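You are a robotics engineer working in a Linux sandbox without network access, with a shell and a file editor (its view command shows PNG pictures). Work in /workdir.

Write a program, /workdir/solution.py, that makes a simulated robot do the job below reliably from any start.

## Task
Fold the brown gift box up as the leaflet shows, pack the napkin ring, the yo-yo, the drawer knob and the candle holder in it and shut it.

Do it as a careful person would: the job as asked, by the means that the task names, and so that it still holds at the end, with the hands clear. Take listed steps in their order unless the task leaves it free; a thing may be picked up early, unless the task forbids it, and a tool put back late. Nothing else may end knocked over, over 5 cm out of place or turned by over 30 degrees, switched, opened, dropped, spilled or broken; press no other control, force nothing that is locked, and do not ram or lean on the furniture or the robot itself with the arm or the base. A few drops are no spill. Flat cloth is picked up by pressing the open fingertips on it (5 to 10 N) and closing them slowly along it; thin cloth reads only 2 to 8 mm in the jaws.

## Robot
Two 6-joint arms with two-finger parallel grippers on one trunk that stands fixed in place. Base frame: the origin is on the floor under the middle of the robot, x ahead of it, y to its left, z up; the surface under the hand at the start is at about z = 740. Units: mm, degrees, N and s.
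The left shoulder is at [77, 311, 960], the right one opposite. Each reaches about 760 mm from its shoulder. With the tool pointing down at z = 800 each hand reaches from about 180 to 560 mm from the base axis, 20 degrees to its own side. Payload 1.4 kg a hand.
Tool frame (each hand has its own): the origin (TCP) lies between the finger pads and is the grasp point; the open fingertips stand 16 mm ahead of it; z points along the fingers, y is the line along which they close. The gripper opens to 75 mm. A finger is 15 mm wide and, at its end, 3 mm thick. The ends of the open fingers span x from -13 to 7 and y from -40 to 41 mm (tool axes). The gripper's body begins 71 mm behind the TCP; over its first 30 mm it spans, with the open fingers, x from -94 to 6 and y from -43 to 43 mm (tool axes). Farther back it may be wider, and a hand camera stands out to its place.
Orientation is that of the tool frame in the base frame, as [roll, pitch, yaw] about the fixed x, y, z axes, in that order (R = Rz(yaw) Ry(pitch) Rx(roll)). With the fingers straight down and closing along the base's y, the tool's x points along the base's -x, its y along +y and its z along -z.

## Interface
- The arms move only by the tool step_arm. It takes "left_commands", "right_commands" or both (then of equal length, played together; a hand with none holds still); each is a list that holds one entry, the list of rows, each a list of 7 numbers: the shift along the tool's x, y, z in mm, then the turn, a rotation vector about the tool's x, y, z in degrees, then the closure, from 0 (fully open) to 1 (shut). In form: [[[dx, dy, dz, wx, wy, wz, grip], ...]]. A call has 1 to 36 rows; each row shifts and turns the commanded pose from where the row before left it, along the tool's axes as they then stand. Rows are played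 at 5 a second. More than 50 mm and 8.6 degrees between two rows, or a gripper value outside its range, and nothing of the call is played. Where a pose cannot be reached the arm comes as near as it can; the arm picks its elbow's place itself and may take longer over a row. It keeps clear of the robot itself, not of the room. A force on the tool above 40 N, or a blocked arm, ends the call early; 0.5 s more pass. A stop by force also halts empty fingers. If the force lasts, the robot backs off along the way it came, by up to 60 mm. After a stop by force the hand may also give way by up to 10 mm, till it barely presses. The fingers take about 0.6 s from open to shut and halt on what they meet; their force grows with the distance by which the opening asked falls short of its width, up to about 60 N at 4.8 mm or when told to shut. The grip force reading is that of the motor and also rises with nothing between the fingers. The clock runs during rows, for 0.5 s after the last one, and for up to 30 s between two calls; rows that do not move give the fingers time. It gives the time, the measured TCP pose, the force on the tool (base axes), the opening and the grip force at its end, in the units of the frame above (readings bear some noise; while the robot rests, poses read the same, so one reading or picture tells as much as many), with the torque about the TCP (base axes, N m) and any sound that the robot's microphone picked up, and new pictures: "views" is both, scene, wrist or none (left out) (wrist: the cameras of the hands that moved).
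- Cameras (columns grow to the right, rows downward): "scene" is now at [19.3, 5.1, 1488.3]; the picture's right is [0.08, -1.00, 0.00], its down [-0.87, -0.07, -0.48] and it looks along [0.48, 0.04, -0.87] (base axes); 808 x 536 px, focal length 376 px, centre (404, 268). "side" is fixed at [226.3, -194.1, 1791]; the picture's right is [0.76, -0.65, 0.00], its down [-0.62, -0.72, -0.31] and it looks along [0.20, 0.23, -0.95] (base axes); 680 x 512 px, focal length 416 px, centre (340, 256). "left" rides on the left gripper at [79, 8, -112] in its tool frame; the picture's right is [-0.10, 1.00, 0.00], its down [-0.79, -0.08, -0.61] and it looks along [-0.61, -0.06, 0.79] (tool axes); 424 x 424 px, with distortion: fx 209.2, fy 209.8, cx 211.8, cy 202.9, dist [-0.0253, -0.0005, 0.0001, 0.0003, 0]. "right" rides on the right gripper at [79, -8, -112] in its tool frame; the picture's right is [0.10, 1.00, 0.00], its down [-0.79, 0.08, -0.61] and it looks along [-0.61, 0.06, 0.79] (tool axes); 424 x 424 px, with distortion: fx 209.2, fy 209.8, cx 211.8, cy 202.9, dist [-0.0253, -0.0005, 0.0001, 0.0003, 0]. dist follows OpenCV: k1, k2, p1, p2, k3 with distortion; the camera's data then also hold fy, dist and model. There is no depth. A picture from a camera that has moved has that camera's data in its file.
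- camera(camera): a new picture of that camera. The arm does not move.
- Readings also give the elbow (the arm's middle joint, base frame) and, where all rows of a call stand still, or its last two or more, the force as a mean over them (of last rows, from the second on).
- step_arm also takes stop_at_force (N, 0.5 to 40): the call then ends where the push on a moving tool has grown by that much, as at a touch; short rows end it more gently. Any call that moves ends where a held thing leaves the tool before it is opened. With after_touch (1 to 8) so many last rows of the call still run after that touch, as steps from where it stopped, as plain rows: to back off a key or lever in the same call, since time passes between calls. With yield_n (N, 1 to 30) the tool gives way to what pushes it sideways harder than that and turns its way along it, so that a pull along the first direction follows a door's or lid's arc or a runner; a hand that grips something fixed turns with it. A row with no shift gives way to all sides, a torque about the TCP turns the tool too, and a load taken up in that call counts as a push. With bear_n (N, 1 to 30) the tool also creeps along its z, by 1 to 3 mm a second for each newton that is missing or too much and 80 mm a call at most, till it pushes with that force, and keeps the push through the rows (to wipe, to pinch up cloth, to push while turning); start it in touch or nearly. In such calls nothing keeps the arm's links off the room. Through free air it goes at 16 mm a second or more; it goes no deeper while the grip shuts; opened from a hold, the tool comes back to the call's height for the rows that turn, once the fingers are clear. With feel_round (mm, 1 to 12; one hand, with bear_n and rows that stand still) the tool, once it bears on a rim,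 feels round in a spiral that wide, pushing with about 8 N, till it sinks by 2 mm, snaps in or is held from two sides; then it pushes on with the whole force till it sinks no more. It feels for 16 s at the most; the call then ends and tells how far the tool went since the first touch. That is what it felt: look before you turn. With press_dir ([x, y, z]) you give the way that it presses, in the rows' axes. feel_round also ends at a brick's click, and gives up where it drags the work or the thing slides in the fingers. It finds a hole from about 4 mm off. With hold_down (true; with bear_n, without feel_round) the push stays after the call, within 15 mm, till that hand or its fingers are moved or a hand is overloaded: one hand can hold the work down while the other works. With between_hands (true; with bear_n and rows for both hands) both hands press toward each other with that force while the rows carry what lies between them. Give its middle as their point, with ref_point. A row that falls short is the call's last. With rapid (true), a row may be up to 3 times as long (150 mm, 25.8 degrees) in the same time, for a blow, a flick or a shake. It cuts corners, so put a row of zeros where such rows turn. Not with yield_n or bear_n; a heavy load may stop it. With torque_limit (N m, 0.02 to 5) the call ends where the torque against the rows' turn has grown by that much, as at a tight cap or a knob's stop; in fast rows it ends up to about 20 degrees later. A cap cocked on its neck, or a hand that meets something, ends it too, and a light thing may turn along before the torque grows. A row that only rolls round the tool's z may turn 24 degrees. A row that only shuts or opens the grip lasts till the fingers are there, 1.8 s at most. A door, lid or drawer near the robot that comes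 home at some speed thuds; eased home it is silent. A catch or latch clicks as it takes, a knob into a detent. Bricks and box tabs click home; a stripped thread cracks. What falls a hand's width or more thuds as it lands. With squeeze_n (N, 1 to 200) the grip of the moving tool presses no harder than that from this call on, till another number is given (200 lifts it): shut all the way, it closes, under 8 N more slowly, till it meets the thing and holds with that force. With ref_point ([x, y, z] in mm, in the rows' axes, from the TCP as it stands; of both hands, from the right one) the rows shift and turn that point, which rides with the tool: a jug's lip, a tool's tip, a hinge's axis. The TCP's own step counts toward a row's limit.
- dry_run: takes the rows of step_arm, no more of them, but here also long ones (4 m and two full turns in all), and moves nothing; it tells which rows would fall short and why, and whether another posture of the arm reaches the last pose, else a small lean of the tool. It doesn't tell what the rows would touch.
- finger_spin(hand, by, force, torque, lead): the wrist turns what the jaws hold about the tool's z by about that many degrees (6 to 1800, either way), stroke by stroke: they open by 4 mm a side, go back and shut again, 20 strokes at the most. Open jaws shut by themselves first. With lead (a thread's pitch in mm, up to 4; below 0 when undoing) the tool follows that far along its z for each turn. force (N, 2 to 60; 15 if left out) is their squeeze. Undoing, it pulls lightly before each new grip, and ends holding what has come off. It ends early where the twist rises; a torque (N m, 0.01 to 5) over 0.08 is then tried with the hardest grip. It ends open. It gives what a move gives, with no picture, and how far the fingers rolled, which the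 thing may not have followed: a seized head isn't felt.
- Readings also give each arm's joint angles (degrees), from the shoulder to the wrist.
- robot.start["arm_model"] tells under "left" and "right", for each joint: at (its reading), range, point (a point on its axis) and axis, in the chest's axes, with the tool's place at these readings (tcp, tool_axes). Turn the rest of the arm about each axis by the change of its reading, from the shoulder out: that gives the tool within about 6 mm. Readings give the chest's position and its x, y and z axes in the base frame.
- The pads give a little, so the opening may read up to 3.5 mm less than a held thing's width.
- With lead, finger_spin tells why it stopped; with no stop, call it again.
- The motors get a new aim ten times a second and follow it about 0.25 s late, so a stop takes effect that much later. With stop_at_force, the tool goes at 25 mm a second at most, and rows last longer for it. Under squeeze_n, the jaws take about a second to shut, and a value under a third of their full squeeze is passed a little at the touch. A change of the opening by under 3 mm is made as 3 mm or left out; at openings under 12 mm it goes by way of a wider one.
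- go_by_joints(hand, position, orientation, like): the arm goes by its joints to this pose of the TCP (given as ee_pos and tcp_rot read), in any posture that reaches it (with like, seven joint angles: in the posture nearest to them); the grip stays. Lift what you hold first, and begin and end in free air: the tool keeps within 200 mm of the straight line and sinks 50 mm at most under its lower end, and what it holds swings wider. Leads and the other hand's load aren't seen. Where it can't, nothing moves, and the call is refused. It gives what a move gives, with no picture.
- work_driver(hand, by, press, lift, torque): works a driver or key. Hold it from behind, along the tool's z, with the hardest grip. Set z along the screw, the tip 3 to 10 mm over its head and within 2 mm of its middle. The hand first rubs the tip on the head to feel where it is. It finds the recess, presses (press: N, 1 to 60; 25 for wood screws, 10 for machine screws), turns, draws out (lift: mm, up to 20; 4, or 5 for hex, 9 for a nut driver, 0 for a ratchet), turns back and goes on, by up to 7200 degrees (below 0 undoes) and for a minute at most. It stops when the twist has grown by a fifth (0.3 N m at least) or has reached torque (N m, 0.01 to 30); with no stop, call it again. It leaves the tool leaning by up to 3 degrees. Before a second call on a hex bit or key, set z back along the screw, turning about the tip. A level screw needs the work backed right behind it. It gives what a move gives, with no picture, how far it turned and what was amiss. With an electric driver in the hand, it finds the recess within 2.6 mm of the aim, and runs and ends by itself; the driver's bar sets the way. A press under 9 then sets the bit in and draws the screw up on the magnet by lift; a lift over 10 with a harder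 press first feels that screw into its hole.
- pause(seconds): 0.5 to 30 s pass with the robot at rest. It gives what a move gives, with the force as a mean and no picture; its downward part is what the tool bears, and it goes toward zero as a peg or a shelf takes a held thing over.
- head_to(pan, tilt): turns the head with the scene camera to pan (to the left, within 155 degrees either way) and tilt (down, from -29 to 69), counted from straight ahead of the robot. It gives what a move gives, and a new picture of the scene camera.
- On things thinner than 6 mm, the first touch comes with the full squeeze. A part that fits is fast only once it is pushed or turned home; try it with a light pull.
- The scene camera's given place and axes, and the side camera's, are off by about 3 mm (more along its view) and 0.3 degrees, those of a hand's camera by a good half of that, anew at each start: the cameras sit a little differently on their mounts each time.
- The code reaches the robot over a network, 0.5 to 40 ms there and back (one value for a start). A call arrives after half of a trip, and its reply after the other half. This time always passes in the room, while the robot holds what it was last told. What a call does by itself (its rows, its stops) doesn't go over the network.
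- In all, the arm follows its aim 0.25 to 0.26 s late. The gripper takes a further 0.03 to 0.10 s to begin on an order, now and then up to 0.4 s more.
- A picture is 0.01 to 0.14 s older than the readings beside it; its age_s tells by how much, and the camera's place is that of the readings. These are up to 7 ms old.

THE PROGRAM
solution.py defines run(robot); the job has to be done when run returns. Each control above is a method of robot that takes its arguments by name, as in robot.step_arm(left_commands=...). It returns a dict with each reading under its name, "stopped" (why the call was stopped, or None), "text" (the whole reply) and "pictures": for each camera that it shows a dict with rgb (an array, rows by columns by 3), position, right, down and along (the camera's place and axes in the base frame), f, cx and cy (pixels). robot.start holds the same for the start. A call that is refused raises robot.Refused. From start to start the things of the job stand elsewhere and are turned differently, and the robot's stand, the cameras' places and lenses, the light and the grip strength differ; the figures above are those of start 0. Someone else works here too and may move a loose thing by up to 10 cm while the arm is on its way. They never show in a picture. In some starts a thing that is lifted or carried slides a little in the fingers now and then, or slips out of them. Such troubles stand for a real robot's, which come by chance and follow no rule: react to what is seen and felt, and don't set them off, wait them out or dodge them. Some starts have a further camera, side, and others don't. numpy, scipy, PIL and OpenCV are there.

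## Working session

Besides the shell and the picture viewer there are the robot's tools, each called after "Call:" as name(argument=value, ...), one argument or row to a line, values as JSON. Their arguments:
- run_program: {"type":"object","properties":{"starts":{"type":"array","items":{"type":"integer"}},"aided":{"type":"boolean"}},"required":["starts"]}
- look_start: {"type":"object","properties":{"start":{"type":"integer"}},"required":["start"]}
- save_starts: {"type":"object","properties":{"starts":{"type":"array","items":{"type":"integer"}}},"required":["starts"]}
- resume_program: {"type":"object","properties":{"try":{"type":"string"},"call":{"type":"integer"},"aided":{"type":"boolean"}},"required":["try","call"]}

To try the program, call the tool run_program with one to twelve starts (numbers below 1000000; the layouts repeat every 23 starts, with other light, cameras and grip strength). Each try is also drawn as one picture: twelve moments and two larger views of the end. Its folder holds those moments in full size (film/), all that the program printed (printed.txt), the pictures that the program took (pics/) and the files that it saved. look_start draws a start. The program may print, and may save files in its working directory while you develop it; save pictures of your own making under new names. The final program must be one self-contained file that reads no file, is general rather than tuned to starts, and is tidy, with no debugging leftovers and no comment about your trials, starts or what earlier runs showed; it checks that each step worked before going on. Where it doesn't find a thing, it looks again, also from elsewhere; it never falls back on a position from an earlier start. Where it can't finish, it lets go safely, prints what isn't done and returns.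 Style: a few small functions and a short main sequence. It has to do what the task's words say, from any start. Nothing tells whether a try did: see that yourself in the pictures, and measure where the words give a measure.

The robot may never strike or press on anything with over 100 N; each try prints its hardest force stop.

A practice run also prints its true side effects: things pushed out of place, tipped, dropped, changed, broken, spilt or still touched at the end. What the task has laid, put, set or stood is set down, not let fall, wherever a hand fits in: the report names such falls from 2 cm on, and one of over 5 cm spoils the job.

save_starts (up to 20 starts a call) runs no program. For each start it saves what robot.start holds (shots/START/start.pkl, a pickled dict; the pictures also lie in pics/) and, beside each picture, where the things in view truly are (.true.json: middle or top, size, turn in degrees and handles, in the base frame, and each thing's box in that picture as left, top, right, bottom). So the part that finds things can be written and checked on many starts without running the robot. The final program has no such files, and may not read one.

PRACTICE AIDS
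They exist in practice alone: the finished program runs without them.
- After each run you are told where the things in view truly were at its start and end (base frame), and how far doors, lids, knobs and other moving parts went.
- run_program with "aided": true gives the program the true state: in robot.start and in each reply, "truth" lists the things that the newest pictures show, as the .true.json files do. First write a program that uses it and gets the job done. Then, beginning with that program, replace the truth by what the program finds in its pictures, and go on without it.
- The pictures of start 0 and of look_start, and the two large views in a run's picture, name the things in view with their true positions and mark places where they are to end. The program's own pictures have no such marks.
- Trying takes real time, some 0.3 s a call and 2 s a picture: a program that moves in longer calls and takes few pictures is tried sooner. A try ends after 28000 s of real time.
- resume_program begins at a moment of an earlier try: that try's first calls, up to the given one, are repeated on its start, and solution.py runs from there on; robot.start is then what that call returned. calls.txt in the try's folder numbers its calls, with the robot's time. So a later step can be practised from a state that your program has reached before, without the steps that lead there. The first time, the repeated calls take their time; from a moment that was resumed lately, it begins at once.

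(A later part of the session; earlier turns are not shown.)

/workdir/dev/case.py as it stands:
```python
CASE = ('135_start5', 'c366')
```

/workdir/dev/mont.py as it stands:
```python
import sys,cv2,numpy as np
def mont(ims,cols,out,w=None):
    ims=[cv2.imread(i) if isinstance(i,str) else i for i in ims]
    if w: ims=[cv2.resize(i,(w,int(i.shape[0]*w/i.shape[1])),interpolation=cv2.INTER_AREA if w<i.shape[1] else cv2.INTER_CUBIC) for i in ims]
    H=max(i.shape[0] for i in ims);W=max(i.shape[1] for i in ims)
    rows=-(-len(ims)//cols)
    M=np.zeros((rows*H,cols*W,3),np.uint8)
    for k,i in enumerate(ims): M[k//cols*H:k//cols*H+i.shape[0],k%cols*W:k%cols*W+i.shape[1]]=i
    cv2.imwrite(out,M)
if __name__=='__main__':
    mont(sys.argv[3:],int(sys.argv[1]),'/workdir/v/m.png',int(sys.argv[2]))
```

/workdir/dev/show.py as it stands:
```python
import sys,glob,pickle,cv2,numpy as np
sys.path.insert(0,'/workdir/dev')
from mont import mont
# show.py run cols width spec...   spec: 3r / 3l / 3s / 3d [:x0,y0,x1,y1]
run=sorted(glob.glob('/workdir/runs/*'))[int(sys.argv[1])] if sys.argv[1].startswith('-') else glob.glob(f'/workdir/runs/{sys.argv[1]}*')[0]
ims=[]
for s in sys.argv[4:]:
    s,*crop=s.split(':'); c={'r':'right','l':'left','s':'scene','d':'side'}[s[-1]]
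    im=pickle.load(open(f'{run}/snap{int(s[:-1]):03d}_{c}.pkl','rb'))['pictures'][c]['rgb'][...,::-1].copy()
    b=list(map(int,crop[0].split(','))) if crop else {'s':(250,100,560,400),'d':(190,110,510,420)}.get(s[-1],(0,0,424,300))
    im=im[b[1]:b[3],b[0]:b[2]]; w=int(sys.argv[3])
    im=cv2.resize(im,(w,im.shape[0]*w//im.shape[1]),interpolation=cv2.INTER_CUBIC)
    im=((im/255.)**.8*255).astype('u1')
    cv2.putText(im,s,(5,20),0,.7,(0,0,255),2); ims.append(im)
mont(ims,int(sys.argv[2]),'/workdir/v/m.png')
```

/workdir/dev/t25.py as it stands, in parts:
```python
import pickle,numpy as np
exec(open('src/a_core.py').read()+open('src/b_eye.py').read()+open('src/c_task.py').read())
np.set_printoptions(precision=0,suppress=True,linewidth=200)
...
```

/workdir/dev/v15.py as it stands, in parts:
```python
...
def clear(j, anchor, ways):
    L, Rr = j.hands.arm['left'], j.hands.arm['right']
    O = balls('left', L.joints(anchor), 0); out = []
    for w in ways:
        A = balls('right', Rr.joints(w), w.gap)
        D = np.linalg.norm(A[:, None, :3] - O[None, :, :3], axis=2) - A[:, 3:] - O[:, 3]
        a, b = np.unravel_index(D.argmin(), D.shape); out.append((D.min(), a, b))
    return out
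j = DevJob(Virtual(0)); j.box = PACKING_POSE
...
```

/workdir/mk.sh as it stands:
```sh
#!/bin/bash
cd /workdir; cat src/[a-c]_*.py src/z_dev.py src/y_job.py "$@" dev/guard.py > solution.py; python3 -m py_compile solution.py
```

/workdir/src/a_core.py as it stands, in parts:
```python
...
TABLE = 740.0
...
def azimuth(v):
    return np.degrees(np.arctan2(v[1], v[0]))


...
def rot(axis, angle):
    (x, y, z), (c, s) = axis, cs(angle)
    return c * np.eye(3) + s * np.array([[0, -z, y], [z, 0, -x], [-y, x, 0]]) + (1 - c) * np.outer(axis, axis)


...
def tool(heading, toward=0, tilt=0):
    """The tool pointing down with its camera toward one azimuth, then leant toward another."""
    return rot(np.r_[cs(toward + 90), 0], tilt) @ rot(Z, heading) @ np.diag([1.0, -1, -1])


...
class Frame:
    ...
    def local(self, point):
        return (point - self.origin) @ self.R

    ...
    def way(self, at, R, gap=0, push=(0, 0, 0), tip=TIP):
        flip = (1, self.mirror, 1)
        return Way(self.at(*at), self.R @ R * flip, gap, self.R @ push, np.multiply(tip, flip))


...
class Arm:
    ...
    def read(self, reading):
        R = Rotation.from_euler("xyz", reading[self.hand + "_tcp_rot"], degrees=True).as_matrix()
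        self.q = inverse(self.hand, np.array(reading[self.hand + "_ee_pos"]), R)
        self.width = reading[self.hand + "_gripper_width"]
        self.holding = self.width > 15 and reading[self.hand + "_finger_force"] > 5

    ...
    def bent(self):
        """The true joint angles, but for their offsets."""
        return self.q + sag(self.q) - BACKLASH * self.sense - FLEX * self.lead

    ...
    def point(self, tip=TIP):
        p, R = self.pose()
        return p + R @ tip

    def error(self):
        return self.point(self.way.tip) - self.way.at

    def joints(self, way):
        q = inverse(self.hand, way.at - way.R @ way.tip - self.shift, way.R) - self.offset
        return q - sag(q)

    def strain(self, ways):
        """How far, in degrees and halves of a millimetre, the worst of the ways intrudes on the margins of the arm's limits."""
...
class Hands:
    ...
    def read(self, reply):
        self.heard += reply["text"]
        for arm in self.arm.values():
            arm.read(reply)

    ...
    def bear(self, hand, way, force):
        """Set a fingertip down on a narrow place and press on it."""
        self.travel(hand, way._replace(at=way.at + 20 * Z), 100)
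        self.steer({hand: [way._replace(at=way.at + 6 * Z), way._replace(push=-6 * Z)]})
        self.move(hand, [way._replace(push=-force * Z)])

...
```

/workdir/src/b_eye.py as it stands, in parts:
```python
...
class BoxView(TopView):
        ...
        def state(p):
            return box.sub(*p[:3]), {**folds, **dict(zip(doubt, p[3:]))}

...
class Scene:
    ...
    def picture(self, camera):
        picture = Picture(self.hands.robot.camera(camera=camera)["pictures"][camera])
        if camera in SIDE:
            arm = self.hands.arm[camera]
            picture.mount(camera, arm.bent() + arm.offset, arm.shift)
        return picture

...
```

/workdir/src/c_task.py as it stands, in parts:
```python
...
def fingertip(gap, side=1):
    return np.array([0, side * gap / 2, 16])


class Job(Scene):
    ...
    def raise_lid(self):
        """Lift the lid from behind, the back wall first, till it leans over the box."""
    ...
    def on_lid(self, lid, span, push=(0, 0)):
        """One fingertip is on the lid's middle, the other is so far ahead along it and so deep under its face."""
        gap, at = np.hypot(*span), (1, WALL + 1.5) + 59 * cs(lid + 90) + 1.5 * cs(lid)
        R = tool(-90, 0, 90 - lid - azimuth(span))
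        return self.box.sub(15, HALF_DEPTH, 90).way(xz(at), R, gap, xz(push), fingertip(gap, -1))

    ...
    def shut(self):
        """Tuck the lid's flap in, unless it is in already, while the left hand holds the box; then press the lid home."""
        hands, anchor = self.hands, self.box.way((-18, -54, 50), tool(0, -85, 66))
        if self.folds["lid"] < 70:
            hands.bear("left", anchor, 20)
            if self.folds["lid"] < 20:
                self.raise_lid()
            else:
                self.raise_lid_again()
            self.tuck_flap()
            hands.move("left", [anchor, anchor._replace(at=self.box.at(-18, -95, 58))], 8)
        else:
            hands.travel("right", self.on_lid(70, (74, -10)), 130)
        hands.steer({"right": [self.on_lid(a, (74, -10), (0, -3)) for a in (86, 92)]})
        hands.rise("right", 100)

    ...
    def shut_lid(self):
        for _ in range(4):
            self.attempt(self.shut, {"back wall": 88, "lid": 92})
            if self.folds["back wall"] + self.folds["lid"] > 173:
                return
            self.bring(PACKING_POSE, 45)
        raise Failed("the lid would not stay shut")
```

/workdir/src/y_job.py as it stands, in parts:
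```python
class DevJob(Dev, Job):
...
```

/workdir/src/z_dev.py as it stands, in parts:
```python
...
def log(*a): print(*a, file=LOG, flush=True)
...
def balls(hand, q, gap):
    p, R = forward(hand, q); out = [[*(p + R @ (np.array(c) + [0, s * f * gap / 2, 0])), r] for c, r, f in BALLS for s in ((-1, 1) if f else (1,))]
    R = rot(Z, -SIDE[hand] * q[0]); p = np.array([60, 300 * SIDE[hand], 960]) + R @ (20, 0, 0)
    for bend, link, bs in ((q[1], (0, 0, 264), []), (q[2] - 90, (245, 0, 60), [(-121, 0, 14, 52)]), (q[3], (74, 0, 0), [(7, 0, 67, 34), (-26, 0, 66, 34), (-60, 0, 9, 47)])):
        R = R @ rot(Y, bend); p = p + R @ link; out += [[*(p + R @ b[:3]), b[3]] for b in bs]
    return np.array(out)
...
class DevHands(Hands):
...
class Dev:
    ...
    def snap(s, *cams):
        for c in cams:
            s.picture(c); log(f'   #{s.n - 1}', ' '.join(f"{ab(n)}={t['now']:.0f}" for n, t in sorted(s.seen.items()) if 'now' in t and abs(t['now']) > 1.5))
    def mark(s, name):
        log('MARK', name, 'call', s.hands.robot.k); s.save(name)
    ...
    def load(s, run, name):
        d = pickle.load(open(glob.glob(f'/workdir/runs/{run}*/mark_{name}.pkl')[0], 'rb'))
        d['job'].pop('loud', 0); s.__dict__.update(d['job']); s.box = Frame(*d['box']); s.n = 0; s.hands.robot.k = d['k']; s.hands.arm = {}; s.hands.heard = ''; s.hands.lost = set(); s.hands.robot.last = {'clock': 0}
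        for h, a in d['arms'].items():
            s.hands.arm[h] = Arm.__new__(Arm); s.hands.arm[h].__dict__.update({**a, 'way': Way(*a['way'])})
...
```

View /workdir/v/m.png

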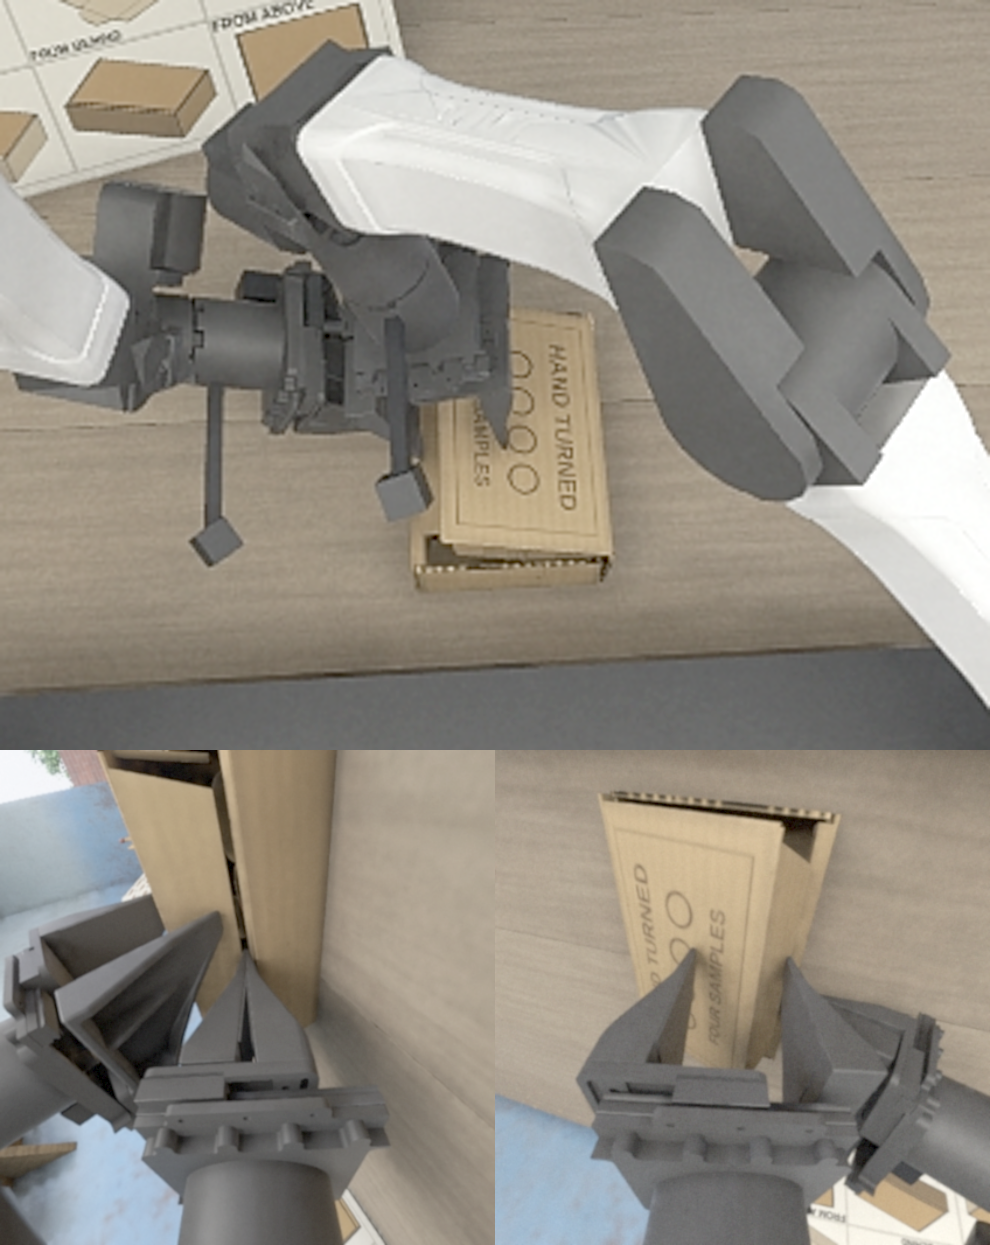

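```bash
cd /workdir && cat > dev/v16.py <<'EOF'
__name__ = 'x'
exec(open('/workdir/dev/v15.py').read())
import itertools
# the state in which try 139_start124 stuck
st = pickle.load(open(glob.glob('/workdir/runs/14[12]_start124/state.pkl')[0], 'rb')) if glob.glob('/workdir/runs/14[12]_start124/state.pkl') else None
print(open('/workdir/runs/142_start124/printed.txt').read()[:1500])
for beta in (0, 10, 20, 30, -15):
    ws = [w._replace(R=w.R @ rot(Y, -beta)) for w in ways]
    print('beta', beta, 'z', ws[7].R[:, 2] @ j.box.R * 100, 'strain', [round(j.hands.arm['right'].strain([w._replace(push=j.box.R @ (0, 7, -3))])) for w in ws])
    for at, R in [((-18, -54, 50), (0, -85, 66)), ((-18, -54, 50), (0, -85, 72)), ((-30, -54, 50), (0, -85, 66)), ((-30, -54, 50), (0, -85, 72)), ((-30, -54, 50), (0, -95, 70))]:
        a = j.box.way(at, tool(*R)); B = balls('left', j.hands.arm['left'].joints(a), 0); low = B[:, 2] - B[:, 3]
        print('  ', at, R, 'strain %.0f' % j.hands.arm['left'].strain([a._replace(push=-20 * Z), a._replace(at=a.at + 50 * Z)]), ' '.join(f'{d:.0f}' for d, x, y in clear(j, a, ws)), clear(j, a, ws)[7][1:], 'low %.0f' % (low.min() - TABLE), low.argmin())
EOF
python3 dev/v16.py; grep -h -B1 "tuck_flap<shut.*w7[0-9]" runs/1[0-4]*/log.txt | grep steer | cut -c1-80 | tail -40
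```

```text
stopped None
right_ee_pos [320.0, 24.7, 824.7]
right_gripper_width 53.2
right_wrist_force [-2.4, 0.8, 9.1]
left_ee_pos [351.6, 65.0, 795.3]
left_wrist_force [0.9, -2.3, 15.8]

beta 0 z [  0.  25. -97.] strain [0, 0, 0, 0, 0, 0, 0, 0, 0, 0, 0]
   (-18, -54, 50) (0, -85, 66) strain 0 37 30 29 32 35 17 0 -11 -10 4 7 (np.int64(22), np.int64(27)) low 31 26
   (-18, -54, 50) (0, -85, 72) strain 0 43 37 37 40 40 28 10 -2 -1 14 16 (np.int64(22), np.int64(27)) low 21 22
   (-30, -54, 50) (0, -85, 66) strain 0 41 32 31 34 34 19 2 -7 -7 6 5 (np.int64(22), np.int64(27)) low 31 26
   (-30, -54, 50) (0, -85, 72) strain 0 47 40 39 41 44 28 12 0 1 15 14 (np.int64(22), np.int64(27)) low 21 22
   (-30, -54, 50) (0, -95, 70) strain 0 54 44 43 43 40 24 8 -5 -3 11 15 (np.int64(22), np.int64(21)) low 17 18
beta 10 z [-17.  25. -95.] strain [0, 0, 0, 0, 0, 0, 0, 0, 0, 0, 0]
   (-18, -54, 50) (0, -85, 66) strain 0 37 31 30 32 37 23 6 -6 -5 7 6 (np.int64(22), np.int64(27)) low 31 26
   (-18, -54, 50) (0, -85, 72) strain 0 43 37 38 40 40 32 15 2 3 16 15 (np.int64(22), np.int64(27)) low 21 22
   (-30, -54, 50) (0, -85, 66) strain 0 41 34 33 36 38 23 6 -8 -6 9 8 (np.int64(22), np.int64(21)) low 31 26
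   (-30, -54, 50) (0, -85, 72) strain 0 47 41 41 43 46 33 16 1 3 17 16 (np.int64(22), np.int64(21)) low 21 22
   (-30, -54, 50) (0, -95, 70) strain 0 55 48 46 48 48 33 15 -0 2 20 21 (np.int64(18), np.int64(27)) low 17 18
beta 20 z [-34.  24. -91.] strain [0, 0, 0, 0, 0, 0, 0, 0, 0, 0, 0]
   (-18, -54, 50) (0, -85, 66) strain 0 37 32 31 34 38 24 10 -5 -3 9 8 (np.int64(22), np.int64(21)) low 31 26
   (-18, -54, 50) (0, -85, 72) strain 0 43 37 39 41 40 32 18 3 5 17 17 (np.int64(22), np.int64(21)) low 21 22
   (-30, -54, 50) (0, -85, 66) strain 0 41 36 35 38 41 28 14 -1 1 13 13 (np.int64(18), np.int64(27)) low 31 26
   (-30, -54, 50) (0, -85, 72) strain 0 47 41 43 45 49 36 21 7 9 20 20 (np.int64(22), np.int64(21)) low 21 22
   (-30, -54, 50) (0, -95, 70) strain 0 55 51 50 51 49 42 24 9 10 29 28 (np.int64(24), np.int64(21)) low 17 18
beta 30 z [-50.  22. -84.] strain [2, 2, 2, 2, 3, 5, 7, 8, 8, 9, 9]
   (-18, -54, 50) (0, -85, 66) strain 0 36 32 32 35 40 27 16 4 5 13 12 (np.int64(22), np.int64(21)) low 31 26
   (-18, -54, 50) (0, -85, 72) strain 0 43 37 40 42 40 33 23 10 11 20 20 (np.int64(22), np.int64(21)) low 21 22
   (-30, -54, 50) (0, -85, 66) strain 0 41 36 38 40 45 33 22 8 10 20 19 (np.int64(18), np.int64(27)) low 31 26
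   (-30, -54, 50) (0, -85, 72) strain 0 47 41 45 47 49 40 29 15 17 26 26 (np.int64(24), np.int64(21)) low 21 22
   (-30, -54, 50) (0, -95, 70) strain 0 55 51 53 51 49 43 33 17 19 37 36 (np.int64(18), np.int64(21)) low 17 18
beta -15 z [ 26.  24. -93.] strain [0, 0, 0, 0, 0, 4, 12, 23, 20, 2, 0]
   (-18, -54, 50) (0, -85, 66) strain 0 37 29 29 26 25 12 2 -2 -2 2 7 (np.int64(26), np.int64(27)) low 31 26
   (-18, -54, 50) (0, -85, 72) strain 0 44 38 37 36 34 22 10 5 5 11 15 (np.int64(26), np.int64(27)) low 21 22
   (-30, -54, 50) (0, -85, 66) strain 0 40 29 29 29 27 13 1 -5 -4 2 7 (np.int64(26), np.int64(21)) low 31 26
   (-30, -54, 50) (0, -85, 72) strain 0 47 37 37 38 36 23 10 3 3 11 14 (np.int64(26), np.int64(21)) low 21 22
   (-30, -54, 50) (0, -95, 70) strain 0 49 39 35 31 29 18 5 -1 -1 7 10 (np.int64(22), np.int64(27)) low 17 18
   steer 34 r e [ 3. 13.  2.] push [-1.  2. -2.]
   steer 13 r e [-0.  2.  0.] push [-0.  2. -1.]
   steer 16 r e [-0.  3. -1.] push [ 0.  2. -1.]
   steer 16 r e [0. 4. 1.] push [ 0.  2. -1.]
   steer 16 r e [-0. 10. -0.] push [ 0.  2. -1.]
   steer 16 r e [-4. -1. -1.] push [ 3.  6. -0.]
   steer 32 r e [-1.  5. -0.] push [ 0.  2. -1.]
   steer 10 r e [-0.  2.  0.] push [ 0.  2. -1.]
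   steer 16 r e [-3. -3. -4.] push [2. 7. 1.]
   steer 16 r e [-4. -5. -2.] push [ 2.  7. -0.]
```

```bash
cd /workdir && python3 - <<'EOF'
p='src/c_task.py'; s=open(p).read()
s=s.replace('''        R = tool(-90, 0, 90 - lid - azimuth(span))
''','''        R = tool(-90, 0, 90 - lid - azimuth(span)) @ rot(Y, -20)  # leant away from the hand that holds the box
''')
s=s.replace("self.box.way((-18, -54, 50), tool(0, -85, 66))","self.box.way((-30, -54, 50), tool(0, -85, 71))").replace("self.box.at(-18, -95, 58)","self.box.at(-30, -95, 58)")
open(p,'w').write(s)
EOF
for f in runs/1[0-4]*/mark_pack_things.pkl; do d=$(dirname $f); echo -n "$(basename $d):$(grep 'MARK pack_things' $d/log.txt | awk '{print $4}'):$(grep -c ' shut$' $d/log.txt):$(head -1 $d/calls.txt | cut -d' ' -f1) "; done; echo
cat > dev/h3.py <<'EOF'
def run(robot):
    j = DevJob(robot); j.load(CASE[0], 'pack_things'); j.loud = ('shut',); j.film = {'tuck_flap': ('scene',)}
    st = DevHands.steer
    def steer(s, ways, most=8):
        st(s, ways, most)
        if most == 3:
            j.snap('scene', 'left', 'right')
            A, O = (balls(h, s.arm[h].bent() + s.arm[h].offset, s.arm[h].width) + np.r_[s.arm[h].shift, 0] for h in ('right', 'left'))
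            log('   clearance', round((np.linalg.norm(A[:, None, :3] - O[None, :, :3], axis=2) - A[:, 3:] - O[:, 3]).min()), 'low', round((O[:, 2] - O[:, 3]).min() - TABLE), 'F', np.array(s.robot.last['right_wrist_force']) @ j.box.R, 'left e', s.arm['left'].error() @ j.box.R)
    DevHands.steer = steer
    j.shut_lid()
EOF
echo "CASE = ('140_start124',)" > dev/case.py; ./mk.sh dev/case.py dev/h3.py
```

```text
102_start16:527:1:1 102_start17:558:1:1 102_start18:631:1:1 102_start19:563:1:1 110_start18:611:1:1 110_start20:553:1:1 110_start22:574:1:1 111_start0:553:1:1 111_start1:620:1:1 111_start14:602:1:1 111_start9:564:1:1 112_start2:570:1:1 112_start3:619:1:1 112_start4:577:1:1 112_start5:596:4:1 112_start6:570:1:1 112_start7:637:1:1 120_start13:694:1:1 120_start21:588:1:1 120_start5:557:1:1 120_start7:640:1:1 125_start100:583:1:1 125_start107:585:1:1 140_start124:609:1:1 
```

Call:
resume_program(
  try="140_start124",
  call=609,
  aided=true,
)

```text
start 124: the program ran to its end; ended at 1532 s after 269 calls; force stops 0; side effects: none; picture: runs/145_start124/film.png
truly, at the start (base frame, mm): brown gift box middle [408.0, -135.0, 741.0], turned -64.0 degrees; napkin ring middle [454.0, 169.0, 754.0], turned 12.0 degrees; brown gift box inside top [409.0, -134.0, 743.0], turned -64.0 degrees; yo-yo middle [358.0, 172.0, 754.0], turned 93.0 degrees; drawer knob middle [327.0, -356.0, 753.0], turned -112.0 degrees; candle holder middle [425.0, -428.0, 753.0], turned -164.0 degrees; brown gift box left front ear middle [280.0, -70.0, 741.0], turned to -0.0 degrees (shut 90.0, open 0.0); brown gift box left side middle [358.0, -32.0, 741.0], turned to 0.0 degrees (shut 90.0, open 0.0); brown gift box inner wall middle [286.0, -194.0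, 741.0], turned to 0.0 degrees (shut 90.0, open 0.0); brown gift box left back ear middle [433.0, 4.0, 741.0], turned to 0.0 degrees (shut 90.0, open 0.0); brown gift box wall top middle [309.0, -183.0, 741.0], turned to -0.0 degrees (shut 90.0, open 0.0); brown gift box right front ear middle [379.0, -276.0, 741.0], turned to -0.0 degrees (shut 90.0, open 0.0); brown gift box front wall middle [332.0, -172.0, 741.0], turned to -0.0 degrees (shut 90.0, open 0.0); brown gift box right side middle [457.0, -238.0, 741.0], turned to 0.0 degrees (shut 90.0, open 0.0); brown gift box back wall middle [484.0, -98.0, 741.0], turned to -0.0 degrees (shut 90.0, open 0.0); brown gift box left lid wing middle [512.0, 30.0, 741.0], turned to 0.0 degrees (shut 90.0, open 0.0)
truly, at the end (base frame, mm): brown gift box middle [314.0, 48.0, 741.0], turned -22.0 degrees; napkin ring middle [317.0, 15.0, 757.0], turned 118.0 degrees; brown gift box inside top [315.0, 49.0, 743.0], turned -22.0 degrees; yo-yo middle [365.0, 32.0, 757.0], turned -57.0 degrees; drawer knob middle [265.0, 33.0, 756.0], turned -12.0 degrees; candle holder middle [306.0, 78.0, 756.0], turned -65.0 degrees; brown gift box lid flap middle [358.0, 155.0, 900.0], turned to -4.8 degrees (shut 90.0, open 0.0); brown gift box left lid wing middle [269.0, 162.0, 831.0], turned to 97.1 degrees (shut 90.0, open 0.0); brown gift box lid middle [354.0, 144.0, 826.0], turned to 42.4 degrees (shut 90.0, open 0.0); brown gift box left back ear middle [275.0, 127.0, 764.0], turned to 88.0 degrees (shut 90.0, open 0.0); brown gift box back wall middle [344.0, 121.0, 756.0], turned to 39.5 degrees (shut 90.0, open 0.0); brown gift box right lid wing middle [425.0, 98.0, 831.0], turned to 102.0 degrees (shut 90.0, open 0.0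); brown gift box left side middle [229.0, 82.0, 764.0], turned to 89.6 degrees (shut 90.0, open 0.0); brown gift box right back ear middle [398.0, 77.0, 764.0], turned to 88.2 degrees (shut 90.0, open 0.0); brown gift box right front ear middle [350.0, -30.0, 764.0], turned to 89.6 degrees (shut 90.0, open 0.0); brown gift box left front ear middle [234.0, 17.0, 764.0], turned to 89.6 degrees (shut 90.0, open 0.0)
truly, parts that move: brown gift box left front ear turns from 90 (shut) to 0 (open) degrees: -0 at the start, -18.1 to 164 on the way, 89.6 at the end; brown gift box left side turns from 90 (shut) to 0 (open) degrees: 0 at the start, -0.1 to 142.9 on the way, 89.6 at the end; brown gift box inner wall turns from 90 (shut) to 0 (open) degrees: 0 at the start, 0 to 107.6 on the way, 85.2 at the end; brown gift box left back ear turns from 90 (shut) to 0 (open) degrees: 0 at the start, -18.1 to 167.6 on the way, 88 at the end; brown gift box wall top turns from 90 (shut) to 0 (open) degrees: -0 at the start, -0 to 97 on the way, 93.8 at the end; brown gift box right front ear turns from 90 (shut) to 0 (open) degrees: -0 at the start, -5.9 to 162.7 on the way, 89.6 at the end; brown gift box front wall turns from 90 (shut) to 0 (open) degrees: -0 at the start, -0 to 90.6 on the way, 89.4 at the end; brown gift box right side turns from 90 (shut) to 0 (open) degrees: 0 at the start, -0.1 to 137.4 on the way, 89.7 at the end
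Trouble: an arm was stopped
Trouble: an arm was stopped
```

```bash
cd /workdir && cat runs/145_start124/log.txt | cut -c1-200
```

```text
0s c609 shut
   steer 5 l e [ 2. -0. -7.] push [-2. -0. -3.]
1123 l bear<shut [-31. -53.  47.] e [-1.  1. -3.] F [ 1.  2. 17.] w0.0 
1132 r nudge_back_ears<raise_lid [-54.  86.  28.] e [ 2.  2. -5.] F [-3. -2. -2.] w0.0 
1142 r nudge_back_ears<raise_lid [57. 86. 31.] e [ 1.  2. -2.] F [-1. -2. -2.] w0.0 
1152 r raise_lid<shut [ 18. 227.   9.] e [ 3.  0. -3.] F [-2.  1. -2.] w0.0 
1160 r raise_lid<shut [ 14.  46. 110.] e [-1.  2. -3.] F [2. 4. 1.] w0.0 
1164 r raise_lid<shut [15. 13. 77.] e [-0. -1. -2.] F [2. 3. 3.] w0.0 
1169 r tuck_flap<shut [13. 16. 77.] e [-2.  2. -3.] F [1. 4. 1.] w71.0 
   #0 F=49 FW=90 IW=89 LFE=90 LS=89 LW=103 LID=61 RFE=90 RW=103 WT=90
1172 r tuck_flap<shut [11.  8. 77.] e [-4. -6. -2.] F [1. 0. 2.] w61.6 
   #1 F=63 FW=90 IW=89 LFE=90 LW=103 LID=74 RFE=90 RS=89 RW=103 WT=90
   steer 16 r e [ -6. -15.  19.] push [ 1.  7. -3.]
   #2 F=69 FW=89 IW=85 LFE=90 LW=103 LID=75 RFE=90 RS=90 RW=103 WT=94
   #3 F=69 FW=89 IW=85 LFE=90 LW=103 LID=75 RFE=90 RS=90 RW=103 WT=94
   #4 F=69 FW=89 IW=85 LFE=90 LW=103 LID=75 RFE=90 RS=90 RW=103 WT=94
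   clearance 14 low 14 F [ 3. -2. 14.] left e [-1.  1. -4.]
1194 r tuck_flap<shut [11. -1. 76.] e [-4. -6. 18.] F [ 1. -1. 13.] w74.0 
   #5 F=65 FW=89 IW=85 LFE=90 LS=90 LW=103 LID=75 RFE=90 RW=103 WT=94
1197 l shut<act [-31. -95.  57.] e [-1.  0. -1.] F [-1.  1. -1.] w0.0 
   TEXT ['steer', 'steer'] ["right hand out of reach, approached as far as the arm can: row 1 (row 1: the arm would meet the robot's body; short by 14.0 mm and 3.0 degrees)"]
1204 r steer<steer [13.  1. 53.] e [-2. -2.  7.] F [ 1.  1. 15.] w74.0 STOP
   TROUBLE an arm was stopped
1207 l let_go<recover [ -28. -142.   75.] e [-2. -0.  0.] F [-1. -0. -2.] w15.1 
   TEXT ['let_go', 'recover'] ["right hand out of reach, approached as far as the arm can: row 1 (row 1: the arm would meet the robot's body; short by 5.0 mm and 1.0 degrees)"]
1208 r let_go<recover [ 13. -35.  56.] e [-17.  -5. -48.] F [ 1.  1. 13.] w74.0 STOP
1210 l recover<attempt [ -52. -143.  110.] e [-1. -1.  0.] F [ 0.  1. -1.] w15.1 
1211 r recover<attempt [  1. -21.  68.] e [ 13.  14. -23.] F [ 2.  2. -0.] w70.2 
1214 r let_go<recover [ 17. -13.  99.] e [ 12.  17. -38.] F [-1. -1. -1.] w69.9 
   #6 [345. -25. 179.] (0.8 0.6 0.9) WT=85/94 BW=57/52 LID=45/55 F=43/20 []
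1222s c675 shut
   steer 5 l e [-3. -1. -6.] push [-2.  0. -2.]
1235 l bear<shut [-37. -54.  46.] e [-7. -0. -4.] F [-0. -0. 16.] w0.0 
1243 r raise_lid_again<shut [ 20. 108.   5.] e [ 5.  2. -3.] F [0. 1. 2.] w0.0 
   crank 27+7:3 50-0:1 68+1:1 80-0:1 86-1:1 87-2:2 88-2:2
1256 r raise_lid_again<shut [13.  7. 81.] e [ -2. -10.   2.] F [3. 3. 0.] w0.0 
1261 r tuck_flap<shut [15. 13. 78.] e [-0. -0. -1.] F [3. 3. 1.] w71.3 
   #7 F=20 FW=90 IW=84 LFE=90 LS=90 LW=103 LID=70 RFE=90 RW=103 WT=94
1264 r tuck_flap<shut [15. 13. 76.] e [ 0. -1. -3.] F [1. 1. 1.] w61.8 
   #8 F=20 FW=90 IW=84 LFE=90 LW=103 LID=79 RFE=90 RS=90 RW=103 WT=94
   steer 16 r e [ 1. 18. 12.] push [-0.  2. -3.]
   #9 BW=90 F=-32 FW=89 IW=84 LFE=90 LID=87 RFE=90 RS=90 RW=102 WT=95
   #10 BW=90 F=-32 FW=89 IW=84 LFE=90 LID=87 RFE=90 RS=90 RW=102 WT=95
   #11 BW=90 F=-32 FW=89 IW=84 LFE=90 LID=87 RFE=90 RS=90 RW=102 WT=95
   clearance 21 low 14 F [3. 4. 8.] left e [-6.  0. -4.]
1285 r tuck_flap<shut [20. 27. 58.] e [ 5. 22. -0.] F [-1.  1.  4.] w74.0 
   #12 BW=91 F=-29 FW=89 IW=84 LFE=90 LID=86 RFE=90 RS=90 RW=102 WT=95
1288 l shut<act [-31. -95.  54.] e [-1. -0. -4.] F [ 1.  1. -3.] w0.0 
   steer 8 r e [-3. -3.  8.] push [ -0.  -4. -10.]
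   #13 [350.  -3. 180.] (0.2 1.0 0.4) WT=85/95 IW=94/84 BW=54/52 LID=47/55 F=45/-2 []
1308s c735 shut
   steer 5 l e [ 0. -1. -8.] push [-1.  0. -2.]
1321 l bear<shut [-32. -53.  46.] e [-2.  1. -4.] F [ 0. -2. 18.] w0.0 
1328 r raise_lid_again<shut [ 19. 107.   6.] e [ 4.  1. -2.] F [2. 1. 2.] w0.0 
   crank 27+7:3 53-1:1 70-0:1 78-1:1 82-1:2 86-1:2 86-1:3 88-1:3
1343 r raise_lid_again<shut [17. 49. 63.] e [  2.  33. -15.] F [ 1. 11.  1.] w0.0 
1348 r tuck_flap<shut [16. 14. 77.] e [ 1.  1. -3.] F [3. 3. 0.] w71.3 
   #14 BW=84 F=-2 FW=91 IW=85 LFE=90 LW=102 LID=70 RFE=90 RW=102 WT=94
1351 r tuck_flap<shut [18. 27. 73.] e [ 3. 13. -7.] F [1. 3. 1.] w61.6 
   #15 BW=86 F=-2 FW=91 IW=85 LFE=90 LID=80 RBE=89 RFE=90 RW=102 WT=94
   steer 16 r e [-1. 11. 11.] push [ 0.  3. -3.]
   #16 BW=90 F=-31 FW=91 IW=85 LFE=90 LID=86 RBE=90 RFE=90 RW=102 WT=94
   #17 BW=90 F=-31 FW=91 IW=85 LFE=90 LID=86 RBE=90 RFE=90 RW=102 WT=94
   #18 BW=90 F=-31 FW=91 IW=85 LFE=90 LID=86 RBE=90 RFE=90 RW=102 WT=94
   clearance 21 low 13 F [1. 2. 9.] left e [-1. -4. -4.]
1372 r tuck_flap<shut [19. 34. 59.] e [ 4. 29.  1.] F [-1.  2.  6.] w74.2 
   #19 BW=91 F=-31 FW=90 IW=85 LFE=90 LID=86 RBE=90 RFE=90 RW=102 WT=94
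1375 l shut<act [-31. -95.  53.] e [-1.  0. -5.] F [ 1.  2. -2.] w0.0 
   TEXT ['steer', 'steer'] ["right hand out of reach, approached as far as the arm can: row 1 (row 1: the arm would meet the robot's body; short by 13.0 mm and 3.0 degrees)"]
1384 r steer<steer [ 11. -10.  54.] e [ -4. -13.   8.] F [ 0.  0. 16.] w74.5 STOP
   TROUBLE an arm was stopped
1388 l let_go<recover [ -27. -141.   74.] e [-1.  1. -0.] F [ 0.  1. -1.] w15.1 
   TEXT ['let_go', 'recover'] ["right hand out of reach, approached as far as the arm can: row 1 (row 1: the arm would meet the robot's body; short by 5.0 mm and 1.0 degrees)"]
1388 r let_go<recover [ 12. -46.  55.] e [-18.  -5. -50.] F [ 0. -2. 15.] w74.5 STOP
1390 l recover<attempt [ -53. -142.  110.] e [-2.  0.  1.] F [-0. -0. -2.] w15.1 
1391 r recover<attempt [  8. -20.  61.] e [ 21.  25. -30.] F [3. 2. 2.] w70.5 
1394 r let_go<recover [ 24. -10.  89.] e [ 20.  29. -48.] F [-1.  1. -1.] w70.5 
   #20 [355.  24. 170.] (0.3 1.7 0.6) BW=56/52 LID=43/55 F=43/-5 []
1402s c800 shut
   steer 5 l e [ 2. -0. -8.] push [-1. -0. -2.]
1415 l bear<shut [-30. -52.  47.] e [-0.  2. -3.] F [-0. -1. 18.] w0.0 
1422 r raise_lid_again<shut [ 14. 107.   7.] e [-1.  0. -1.] F [1. 1. 1.] w0.0 
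   crank 27+6:3 57-1:1 71+0:1 77-0:1 81-1:2 85-1:2 86-1:3 88-1:4
1437 r raise_lid_again<shut [18. 51. 59.] e [  3.  35. -19.] F [ 1. 11. -0.] w0.0 
1441 r tuck_flap<shut [15. 13. 78.] e [ 0. -1. -2.] F [1. 4. 0.] w71.3 
   #21 F=-4 FW=91 IW=85 LFE=90 LS=90 LW=102 LID=70 RFE=90 RW=102 WT=94
1445 r tuck_flap<shut [17. 28. 73.] e [ 2. 14. -7.] F [1. 4. 1.] w62.1 
   #22 BW=86 F=-2 FW=91 IW=85 LFE=90 LID=80 RBE=89 RFE=90 RW=102 WT=94
   steer 16 r e [-1. 11. 12.] push [ 0.  3. -3.]
   #23 BW=90 F=-31 FW=91 IW=85 LFE=90 LID=86 RBE=90 RFE=90 RW=102 WT=94
   #24 BW=90 F=-31 FW=91 IW=85 LFE=90 LID=86 RBE=90 RFE=90 RW=102 WT=94
   #25 BW=90 F=-31 FW=91 IW=85 LFE=90 LID=86 RBE=90 RFE=90 RW=102 WT=94
   clearance 21 low 11 F [ 0. -0.  9.] left e [ 0. -4. -3.]
1466 r tuck_flap<shut [18. 41. 61.] e [ 3. 37.  3.] F [-1.  2.  8.] w73.7 
   #26 BW=90 F=-31 FW=90 IW=85 LFE=90 LID=86 RBE=90 RFE=90 RW=102 WT=94
1469 l shut<act [-30. -94.  55.] e [-0.  1. -3.] F [3. 2. 0.] w0.0 
   steer 8 r e [ -4. -12.  11.] push [  1.   4. -10.]
   #27 [354.  57. 341.] (-4.0 -19.8 -179.4) BW=56 LID=101/55 F=42/-5 []
1489s c860 carry
FAILED the box is not to be seen ['shut_lid', 'bring', 'attempt', 'attempt', 'look']
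```

```bash
cd /workdir && python3 dev/show.py 145 3 440 0s:280,150,520,350 1s:280,150,520,350 2s:280,150,520,350 3l:0,0,424,353 4r:0,0,424,353 5s:280,150,520,350
```

```text
(no output)
```

View /workdir/v/m.png

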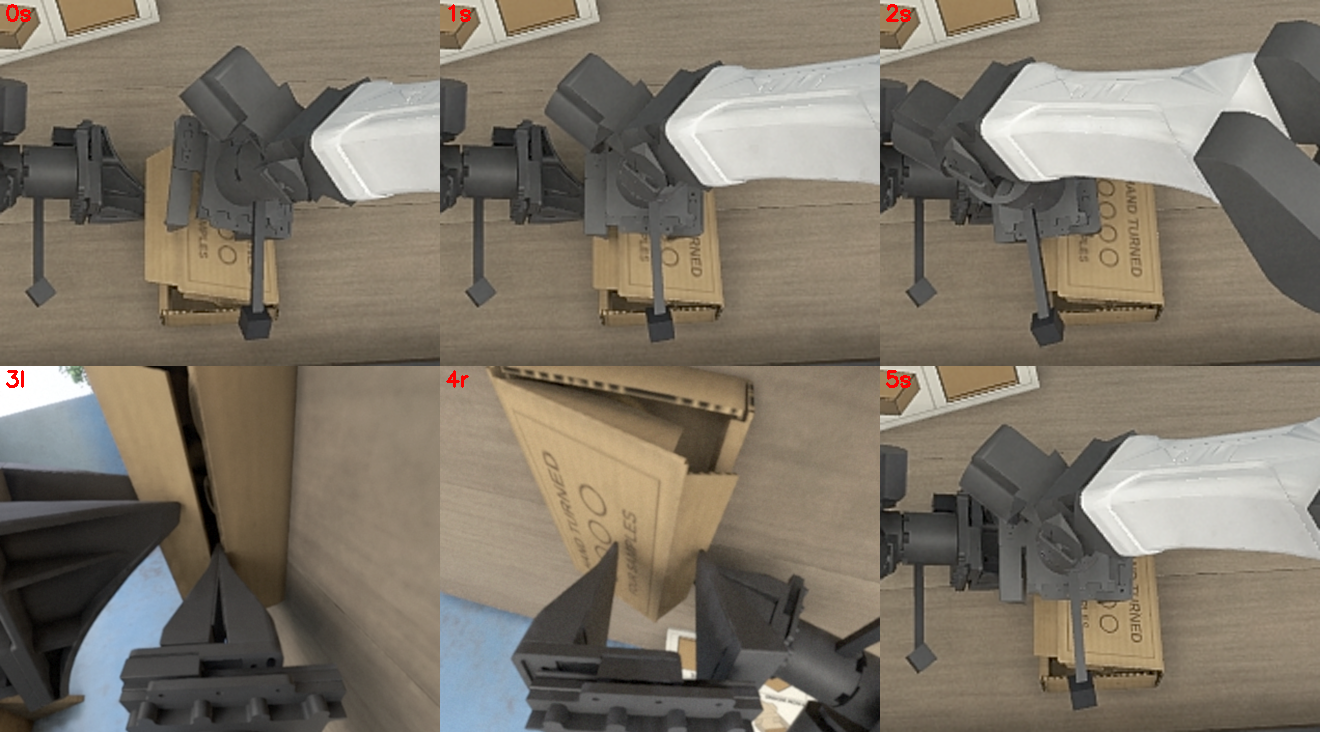

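```bash
cd /workdir && cat > dev/lidstate.py <<'EOF'
# true state of back wall / lid / flap in the snapshots of a run's shutting
import sys, glob, pickle, re, numpy as np
cs = lambda a: np.array([np.cos(np.radians(a)), np.sin(np.radians(a))])
for d in sorted(sum((glob.glob(f'/workdir/runs/{r}*') for r in sys.argv[1:]), [])):
    L = open(d + '/log.txt').read()
    if ' shut\n' not in L: continue
    L = L[L.index(' shut\n'):]; box = None; out = []
    for n in sorted(set(map(int, re.findall(r'#(\d+)', L))))[:int(1e9)]:
        r = pickle.load(open(glob.glob(f'{d}/snap{n:03d}_*')[0], 'rb')); t = r.get('truth') or []; t = t['things'] if isinstance(t, dict) else t
        T = {x['name'].replace('brown gift box ', '').replace('brown gift ', ''): x for x in t}
        box = T.get('box', box)
        if 'lid' not in T or not box: continue
        l = T['lid']['now']; c = np.array(T['lid']['centre']); y = (c[:2] - box['centre'][:2]) @ cs(box['yaw'] + 90); z = c[2] - 740
        b = min(np.arange(0, 95, .5), key=lambda b: np.linalg.norm((61.5, 1.5) + 45 * cs(b) + 56.75 * cs(b + l) - (y, z)))
        f = T.get('lid flap', {}).get('now', np.nan); e = (61.5, 1.5) + 45 * cs(b) + 113.5 * cs(b + l) + 37 * cs(b + l + f)
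        s = f"B{b:.0f}{'/%.0f' % T['back wall']['now'] if 'back wall' in T else ''} L{l:.0f} F{f:.0f} e({e[0]:.0f},{e[1]:.0f})"
        if not out or out[-1].split(' ', 1)[1] != s: out.append(f'#{n} ' + s)
    print(d.split('/')[-1], ' | '.join(out[:14]))
EOF
python3 dev/lidstate.py 145 140_start124 125 120 112_start2 112_start3 112_start4 111_start0 110 091 090
```

```text
110_start18 #60 B87/87 L91 F88 e(-52,13)
110_start20 #52 B87/87 L91 F88 e(-52,14)
110_start22 #53 B86/87 L89 F90 e(-52,18)
111_start0 #53 B87/87 L91 F88 e(-52,13)
112_start2 #53 B87/87 L91 F88 e(-52,13)
112_start3 
112_start4 
120_start13 #56 B88/87 L93 F86 e(-52,9)
120_start21 #56 B87/87 L94 F86 e(-52,8)
120_start5 #51 B88/87 L94 F86 e(-52,7)
120_start7 #56 B87/87 L94 F85 e(-52,7)
125_start100 
125_start107 #53 B87/87 L93 F86 e(-52,9)
140_start124 #54 B17 L-0 F50 e(228,82) | #55 B91/91 L14 F50 e(-3,172) | #56 B90/91 L61 F50 e(-72,90) | #57 B90/90 L59 F49 e(-71,94) | #59 B84 L71 F69 e(-63,69) | #61 B87/87 L92 F87 e(-52,11) | #63 B88/87 L96 F84 e(-52,3)
145_start124 #0 B90 L61 F49 e(-73,87) | #1 B85 L74 F63 e(-68,63) | #2 B84 L75 F69 e(-65,59) | #5 B84 L75 F65 e(-67,60) | #6 B51/52 L55 F20 e(37,176) | #7 B84 L70 F20 e(-71,102) | #8 B85 L79 F20 e(-81,74) | #9 B91/90 L87 F-32 e(-83,72) | #12 B90/91 L86 F-29 e(-83,73) | #13 B51/52 L55 F-2 e(50,182) | #14 B84/84 L70 F-2 e(-67,115) | #15 B86/86 L80 F-2 e(-80,87) | #16 B90/90 L86 F-31 e(-83,73) | #19 B90/91 L86 F-31 e(-83,74)
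```

```bash
cd /workdir && cat > dev/tuck.py <<'EOF'
def state(j, tag=''):
    j.picture('right'); T = j.seen
    if 'lid' not in T or 'flap' not in T: j.picture('scene'); T = {**T, **j.seen}
    if 'lid' not in T: return log('   ', tag, 'no lid')
    box = j.T['box']; l = T['lid']['now']; c = np.array(T['lid']['centre']); y = (c[:2] - box['centre'][:2]) @ cs(box['yaw'] + 90); z = c[2] - 740
    b = min(np.arange(0, 95, .5), key=lambda b: np.linalg.norm((61.5, 1.5) + 45 * cs(b) + 56.75 * cs(b + l) - (y, z)))
    f = T.get('flap', {}).get('now', np.nan); h = (61.5, 1.5) + 45 * cs(b) + 113.5 * cs(b + l); e = h + 37 * cs(b + l + f)
    a = j.hands.arm['right']; lead = j.box.local(a.point(fingertip(a.width, 1)))
    A, O = (balls(k, j.hands.arm[k].bent() + j.hands.arm[k].offset, j.hands.arm[k].width) + np.r_[j.hands.arm[k].shift, 0] for k in ('right', 'left'))
    log(f"    {tag} #{j.n - 1} B{b:.0f} A{b + l - 90:.0f} F{f:.0f} edge({e[0]:.0f},{e[1]:.0f}) tip({lead[1]:.0f},{lead[2]:.0f}) along {(lead[1:] - h) @ cs(b + l + f):.0f} off {(lead[1:] - h) @ cs(b + l + f - 90):.0f}",
        'e', a.error() @ j.box.R, 'push', a.way.push @ j.box.R, 'F', np.array(j.hands.robot.last['right_wrist_force']) @ j.box.R, 'box', np.array(box['centre'][:2]), round(box['yaw']),
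        'clr', round((np.linalg.norm(A[:, None, :3] - O[None, :, :3], axis=2) - A[:, 3:] - O[:, 3]).min()))
EOF
cat > dev/h4.py <<'EOF'
def run(robot):
    j = DevJob(robot); j.load(CASE[0], 'pack_things')
    j.hands.bear("left", j.box.way((-30, -54, 50), tool(0, -85, 68)), 20)
    j.raise_lid(); j.picture('scene'); j.mark('raised'); state(j)
EOF
./mk.sh dev/case.py dev/tuck.py dev/h4.py
```

```text
(no output)
```

Call:
resume_program(
  try="140_start124",
  call=609,
  aided=true,
)

```text
start 124: the program ran to its end; ended at 1164 s after 27 calls; force stops 0; side effects: gift box roll is still touched; gift box lid is still touched; picture: runs/146_start124/film.png
truly, at the start (base frame, mm): brown gift box middle [408.0, -135.0, 741.0], turned -64.0 degrees; napkin ring middle [454.0, 169.0, 754.0], turned 12.0 degrees; brown gift box inside top [409.0, -134.0, 743.0], turned -64.0 degrees; yo-yo middle [358.0, 172.0, 754.0], turned 93.0 degrees; drawer knob middle [327.0, -356.0, 753.0], turned -112.0 degrees; candle holder middle [425.0, -428.0, 753.0], turned -164.0 degrees; brown gift box left front ear middle [280.0, -70.0, 741.0], turned to -0.0 degrees (shut 90.0, open 0.0); brown gift box left side middle [358.0, -32.0, 741.0], turned to 0.0 degrees (shut 90.0, open 0.0); brown gift box inner wall middle [286.0, -194.0, 741.0], turned to 0.0 degrees (shut 90.0, open 0.0); brown gift box left back ear middle [433.0, 4.0, 741.0], turned to 0.0 degrees (shut 90.0, open 0.0); brown gift box wall top middle [309.0, -183.0, 741.0], turned to -0.0 degrees (shut 90.0, open 0.0); brown gift box right front ear middle [379.0, -276.0, 741.0], turned to -0.0 degrees (shut 90.0, open 0.0); brown gift box front wall middle [332.0, -172.0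, 741.0], turned to -0.0 degrees (shut 90.0, open 0.0); brown gift box right side middle [457.0, -238.0, 741.0], turned to 0.0 degrees (shut 90.0, open 0.0); brown gift box back wall middle [484.0, -98.0, 741.0], turned to -0.0 degrees (shut 90.0, open 0.0); brown gift box left lid wing middle [512.0, 30.0, 741.0], turned to 0.0 degrees (shut 90.0, open 0.0)
truly, at the end (base frame, mm): brown gift box middle [337.0, -9.0, 741.0], turned 180.0 degrees; napkin ring middle [323.0, 10.0, 757.0], turned -43.0 degrees; brown gift box inside top [337.0, -11.0, 743.0], turned 180.0 degrees; yo-yo middle [285.0, -19.0, 757.0], turned 143.0 degrees; drawer knob middle [379.0, 9.0, 756.0], turned -173.0 degrees; candle holder middle [354.0, -38.0, 756.0], turned 137.0 degrees; brown gift box lid middle [336.0, -21.0, 814.0], turned to 60.5 degrees (shut 90.0, open 0.0); brown gift box wall top middle [337.0, 49.0, 787.0], turned to 88.8 degrees (shut 90.0, open 0.0); brown gift box front wall middle [337.0, 52.0, 764.0], turned to 90.5 degrees (shut 90.0, open 0.0); brown gift box inner wall middle [337.0, 45.0, 764.0], turned to 90.3 degrees (shut 90.0, open 0.0); brown gift box lid flap middle [337.0, 46.0, 835.0], turned to 49.5 degrees (shut 90.0, open 0.0); brown gift box right lid wing middle [253.0, -10.0, 801.0], turned to 103.3 degrees (shut 90.0, open 0.0); brown gift box back wall middle [336.0, -70.0, 764.0], turned to 90.6 degrees (shut 90.0, open 0.0); brown gift box right back ear middle [270.0, -66.0, 764.0], turned to 90.7 degrees (shut 90.0, open 0.0); brown gift box left lid wing middle [420.0, -11.0, 801.0], turned to 103.2 degrees (shut 90.0, open 0.0); brown gift box right front ear middle [274.0, 49.0, 764.0], turned to 90.6 degrees (shut 90.0, open 0.0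)
truly, parts that move: brown gift box left front ear turns from 90 (shut) to 0 (open) degrees: -0 at the start, -0 to -0 on the way, -0 at the end; brown gift box left side turns from 90 (shut) to 0 (open) degrees: 0 at the start, 0 to 89.2 on the way, 89.2 at the end; brown gift box inner wall turns from 90 (shut) to 0 (open) degrees: 0 at the start, 0 to 91.5 on the way, 90.3 at the end; brown gift box left back ear turns from 90 (shut) to 0 (open) degrees: 0 at the start, 0 to 89.5 on the way, 89.5 at the end; brown gift box wall top turns from 90 (shut) to 0 (open) degrees: -0 at the start, -0 to 88.8 on the way, 88.8 at the end; brown gift box right front ear turns from 90 (shut) to 0 (open) degrees: -0 at the start, -0 to 90.6 on the way, 90.6 at the end; brown gift box front wall turns from 90 (shut) to 0 (open) degrees: -0 at the start, -0 to 90.6 on the way, 90.5 at the end; brown gift box right side turns from 90 (shut) to 0 (open) degrees: 0 at the start, 0 to 89.2 on the way, 89.2 at the end
```

```bash
cd /workdir && cat runs/146_start124/log.txt | cut -c1-200; grep -h -A3 "fold_lid_flap" runs/1[0-3]*/log.txt | grep crank | tail -5
```

```text
MARK raised call 635
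     #1 B90 A60 F50 edge(-72,90) tip(13,77) along -39 off -41 e [ 0. -1. -2.] push [-0. -1. -2.] F [3. 3. 2.] box [337.  -9.] 180 clr 80
   crank 27-6:3 27-5:4 29-4:5 33-2:5 37-3:6 46-2:6 54-2:6 56-2:7 58-2:8 60-2:8 63-2:9 69-2:9 77-3:9 94+8:8 94+10:8 94+10:8
   crank 27-2:3 27-3:4 28-3:5 31-3:6 36-3:6 46-2:6 53-2:6 56-2:7 58-2:8 62-2:8 65-2:9 73-3:9 81-3:9 94+6:8 94+7:8 94+7:8
   crank 27-0:3 27-0:4 30+0:5 35+1:5 40+1:6 49+2:6 57+1:6 59+1:6 62+0:7 65+0:8 68+0:8 73-0:9 84-1:9 94+2:9 94+7:9 94+7:9
   crank 27-2:3 27-2:4 27-2:5 27-2:6 29-2:7 32-0:7 38+0:8 48+1:8 61+3:7 71-1:7 81-1:7 94-1:7 94-1:7 94-1:7
   crank 27-1:3 27-2:4 27-1:5 29-1:6 34-1:6 40-0:7 48+0:7 55-1:7 63-1:7 71-2:7 80-2:7 88-3:7 94-3:7 94+2:7
```

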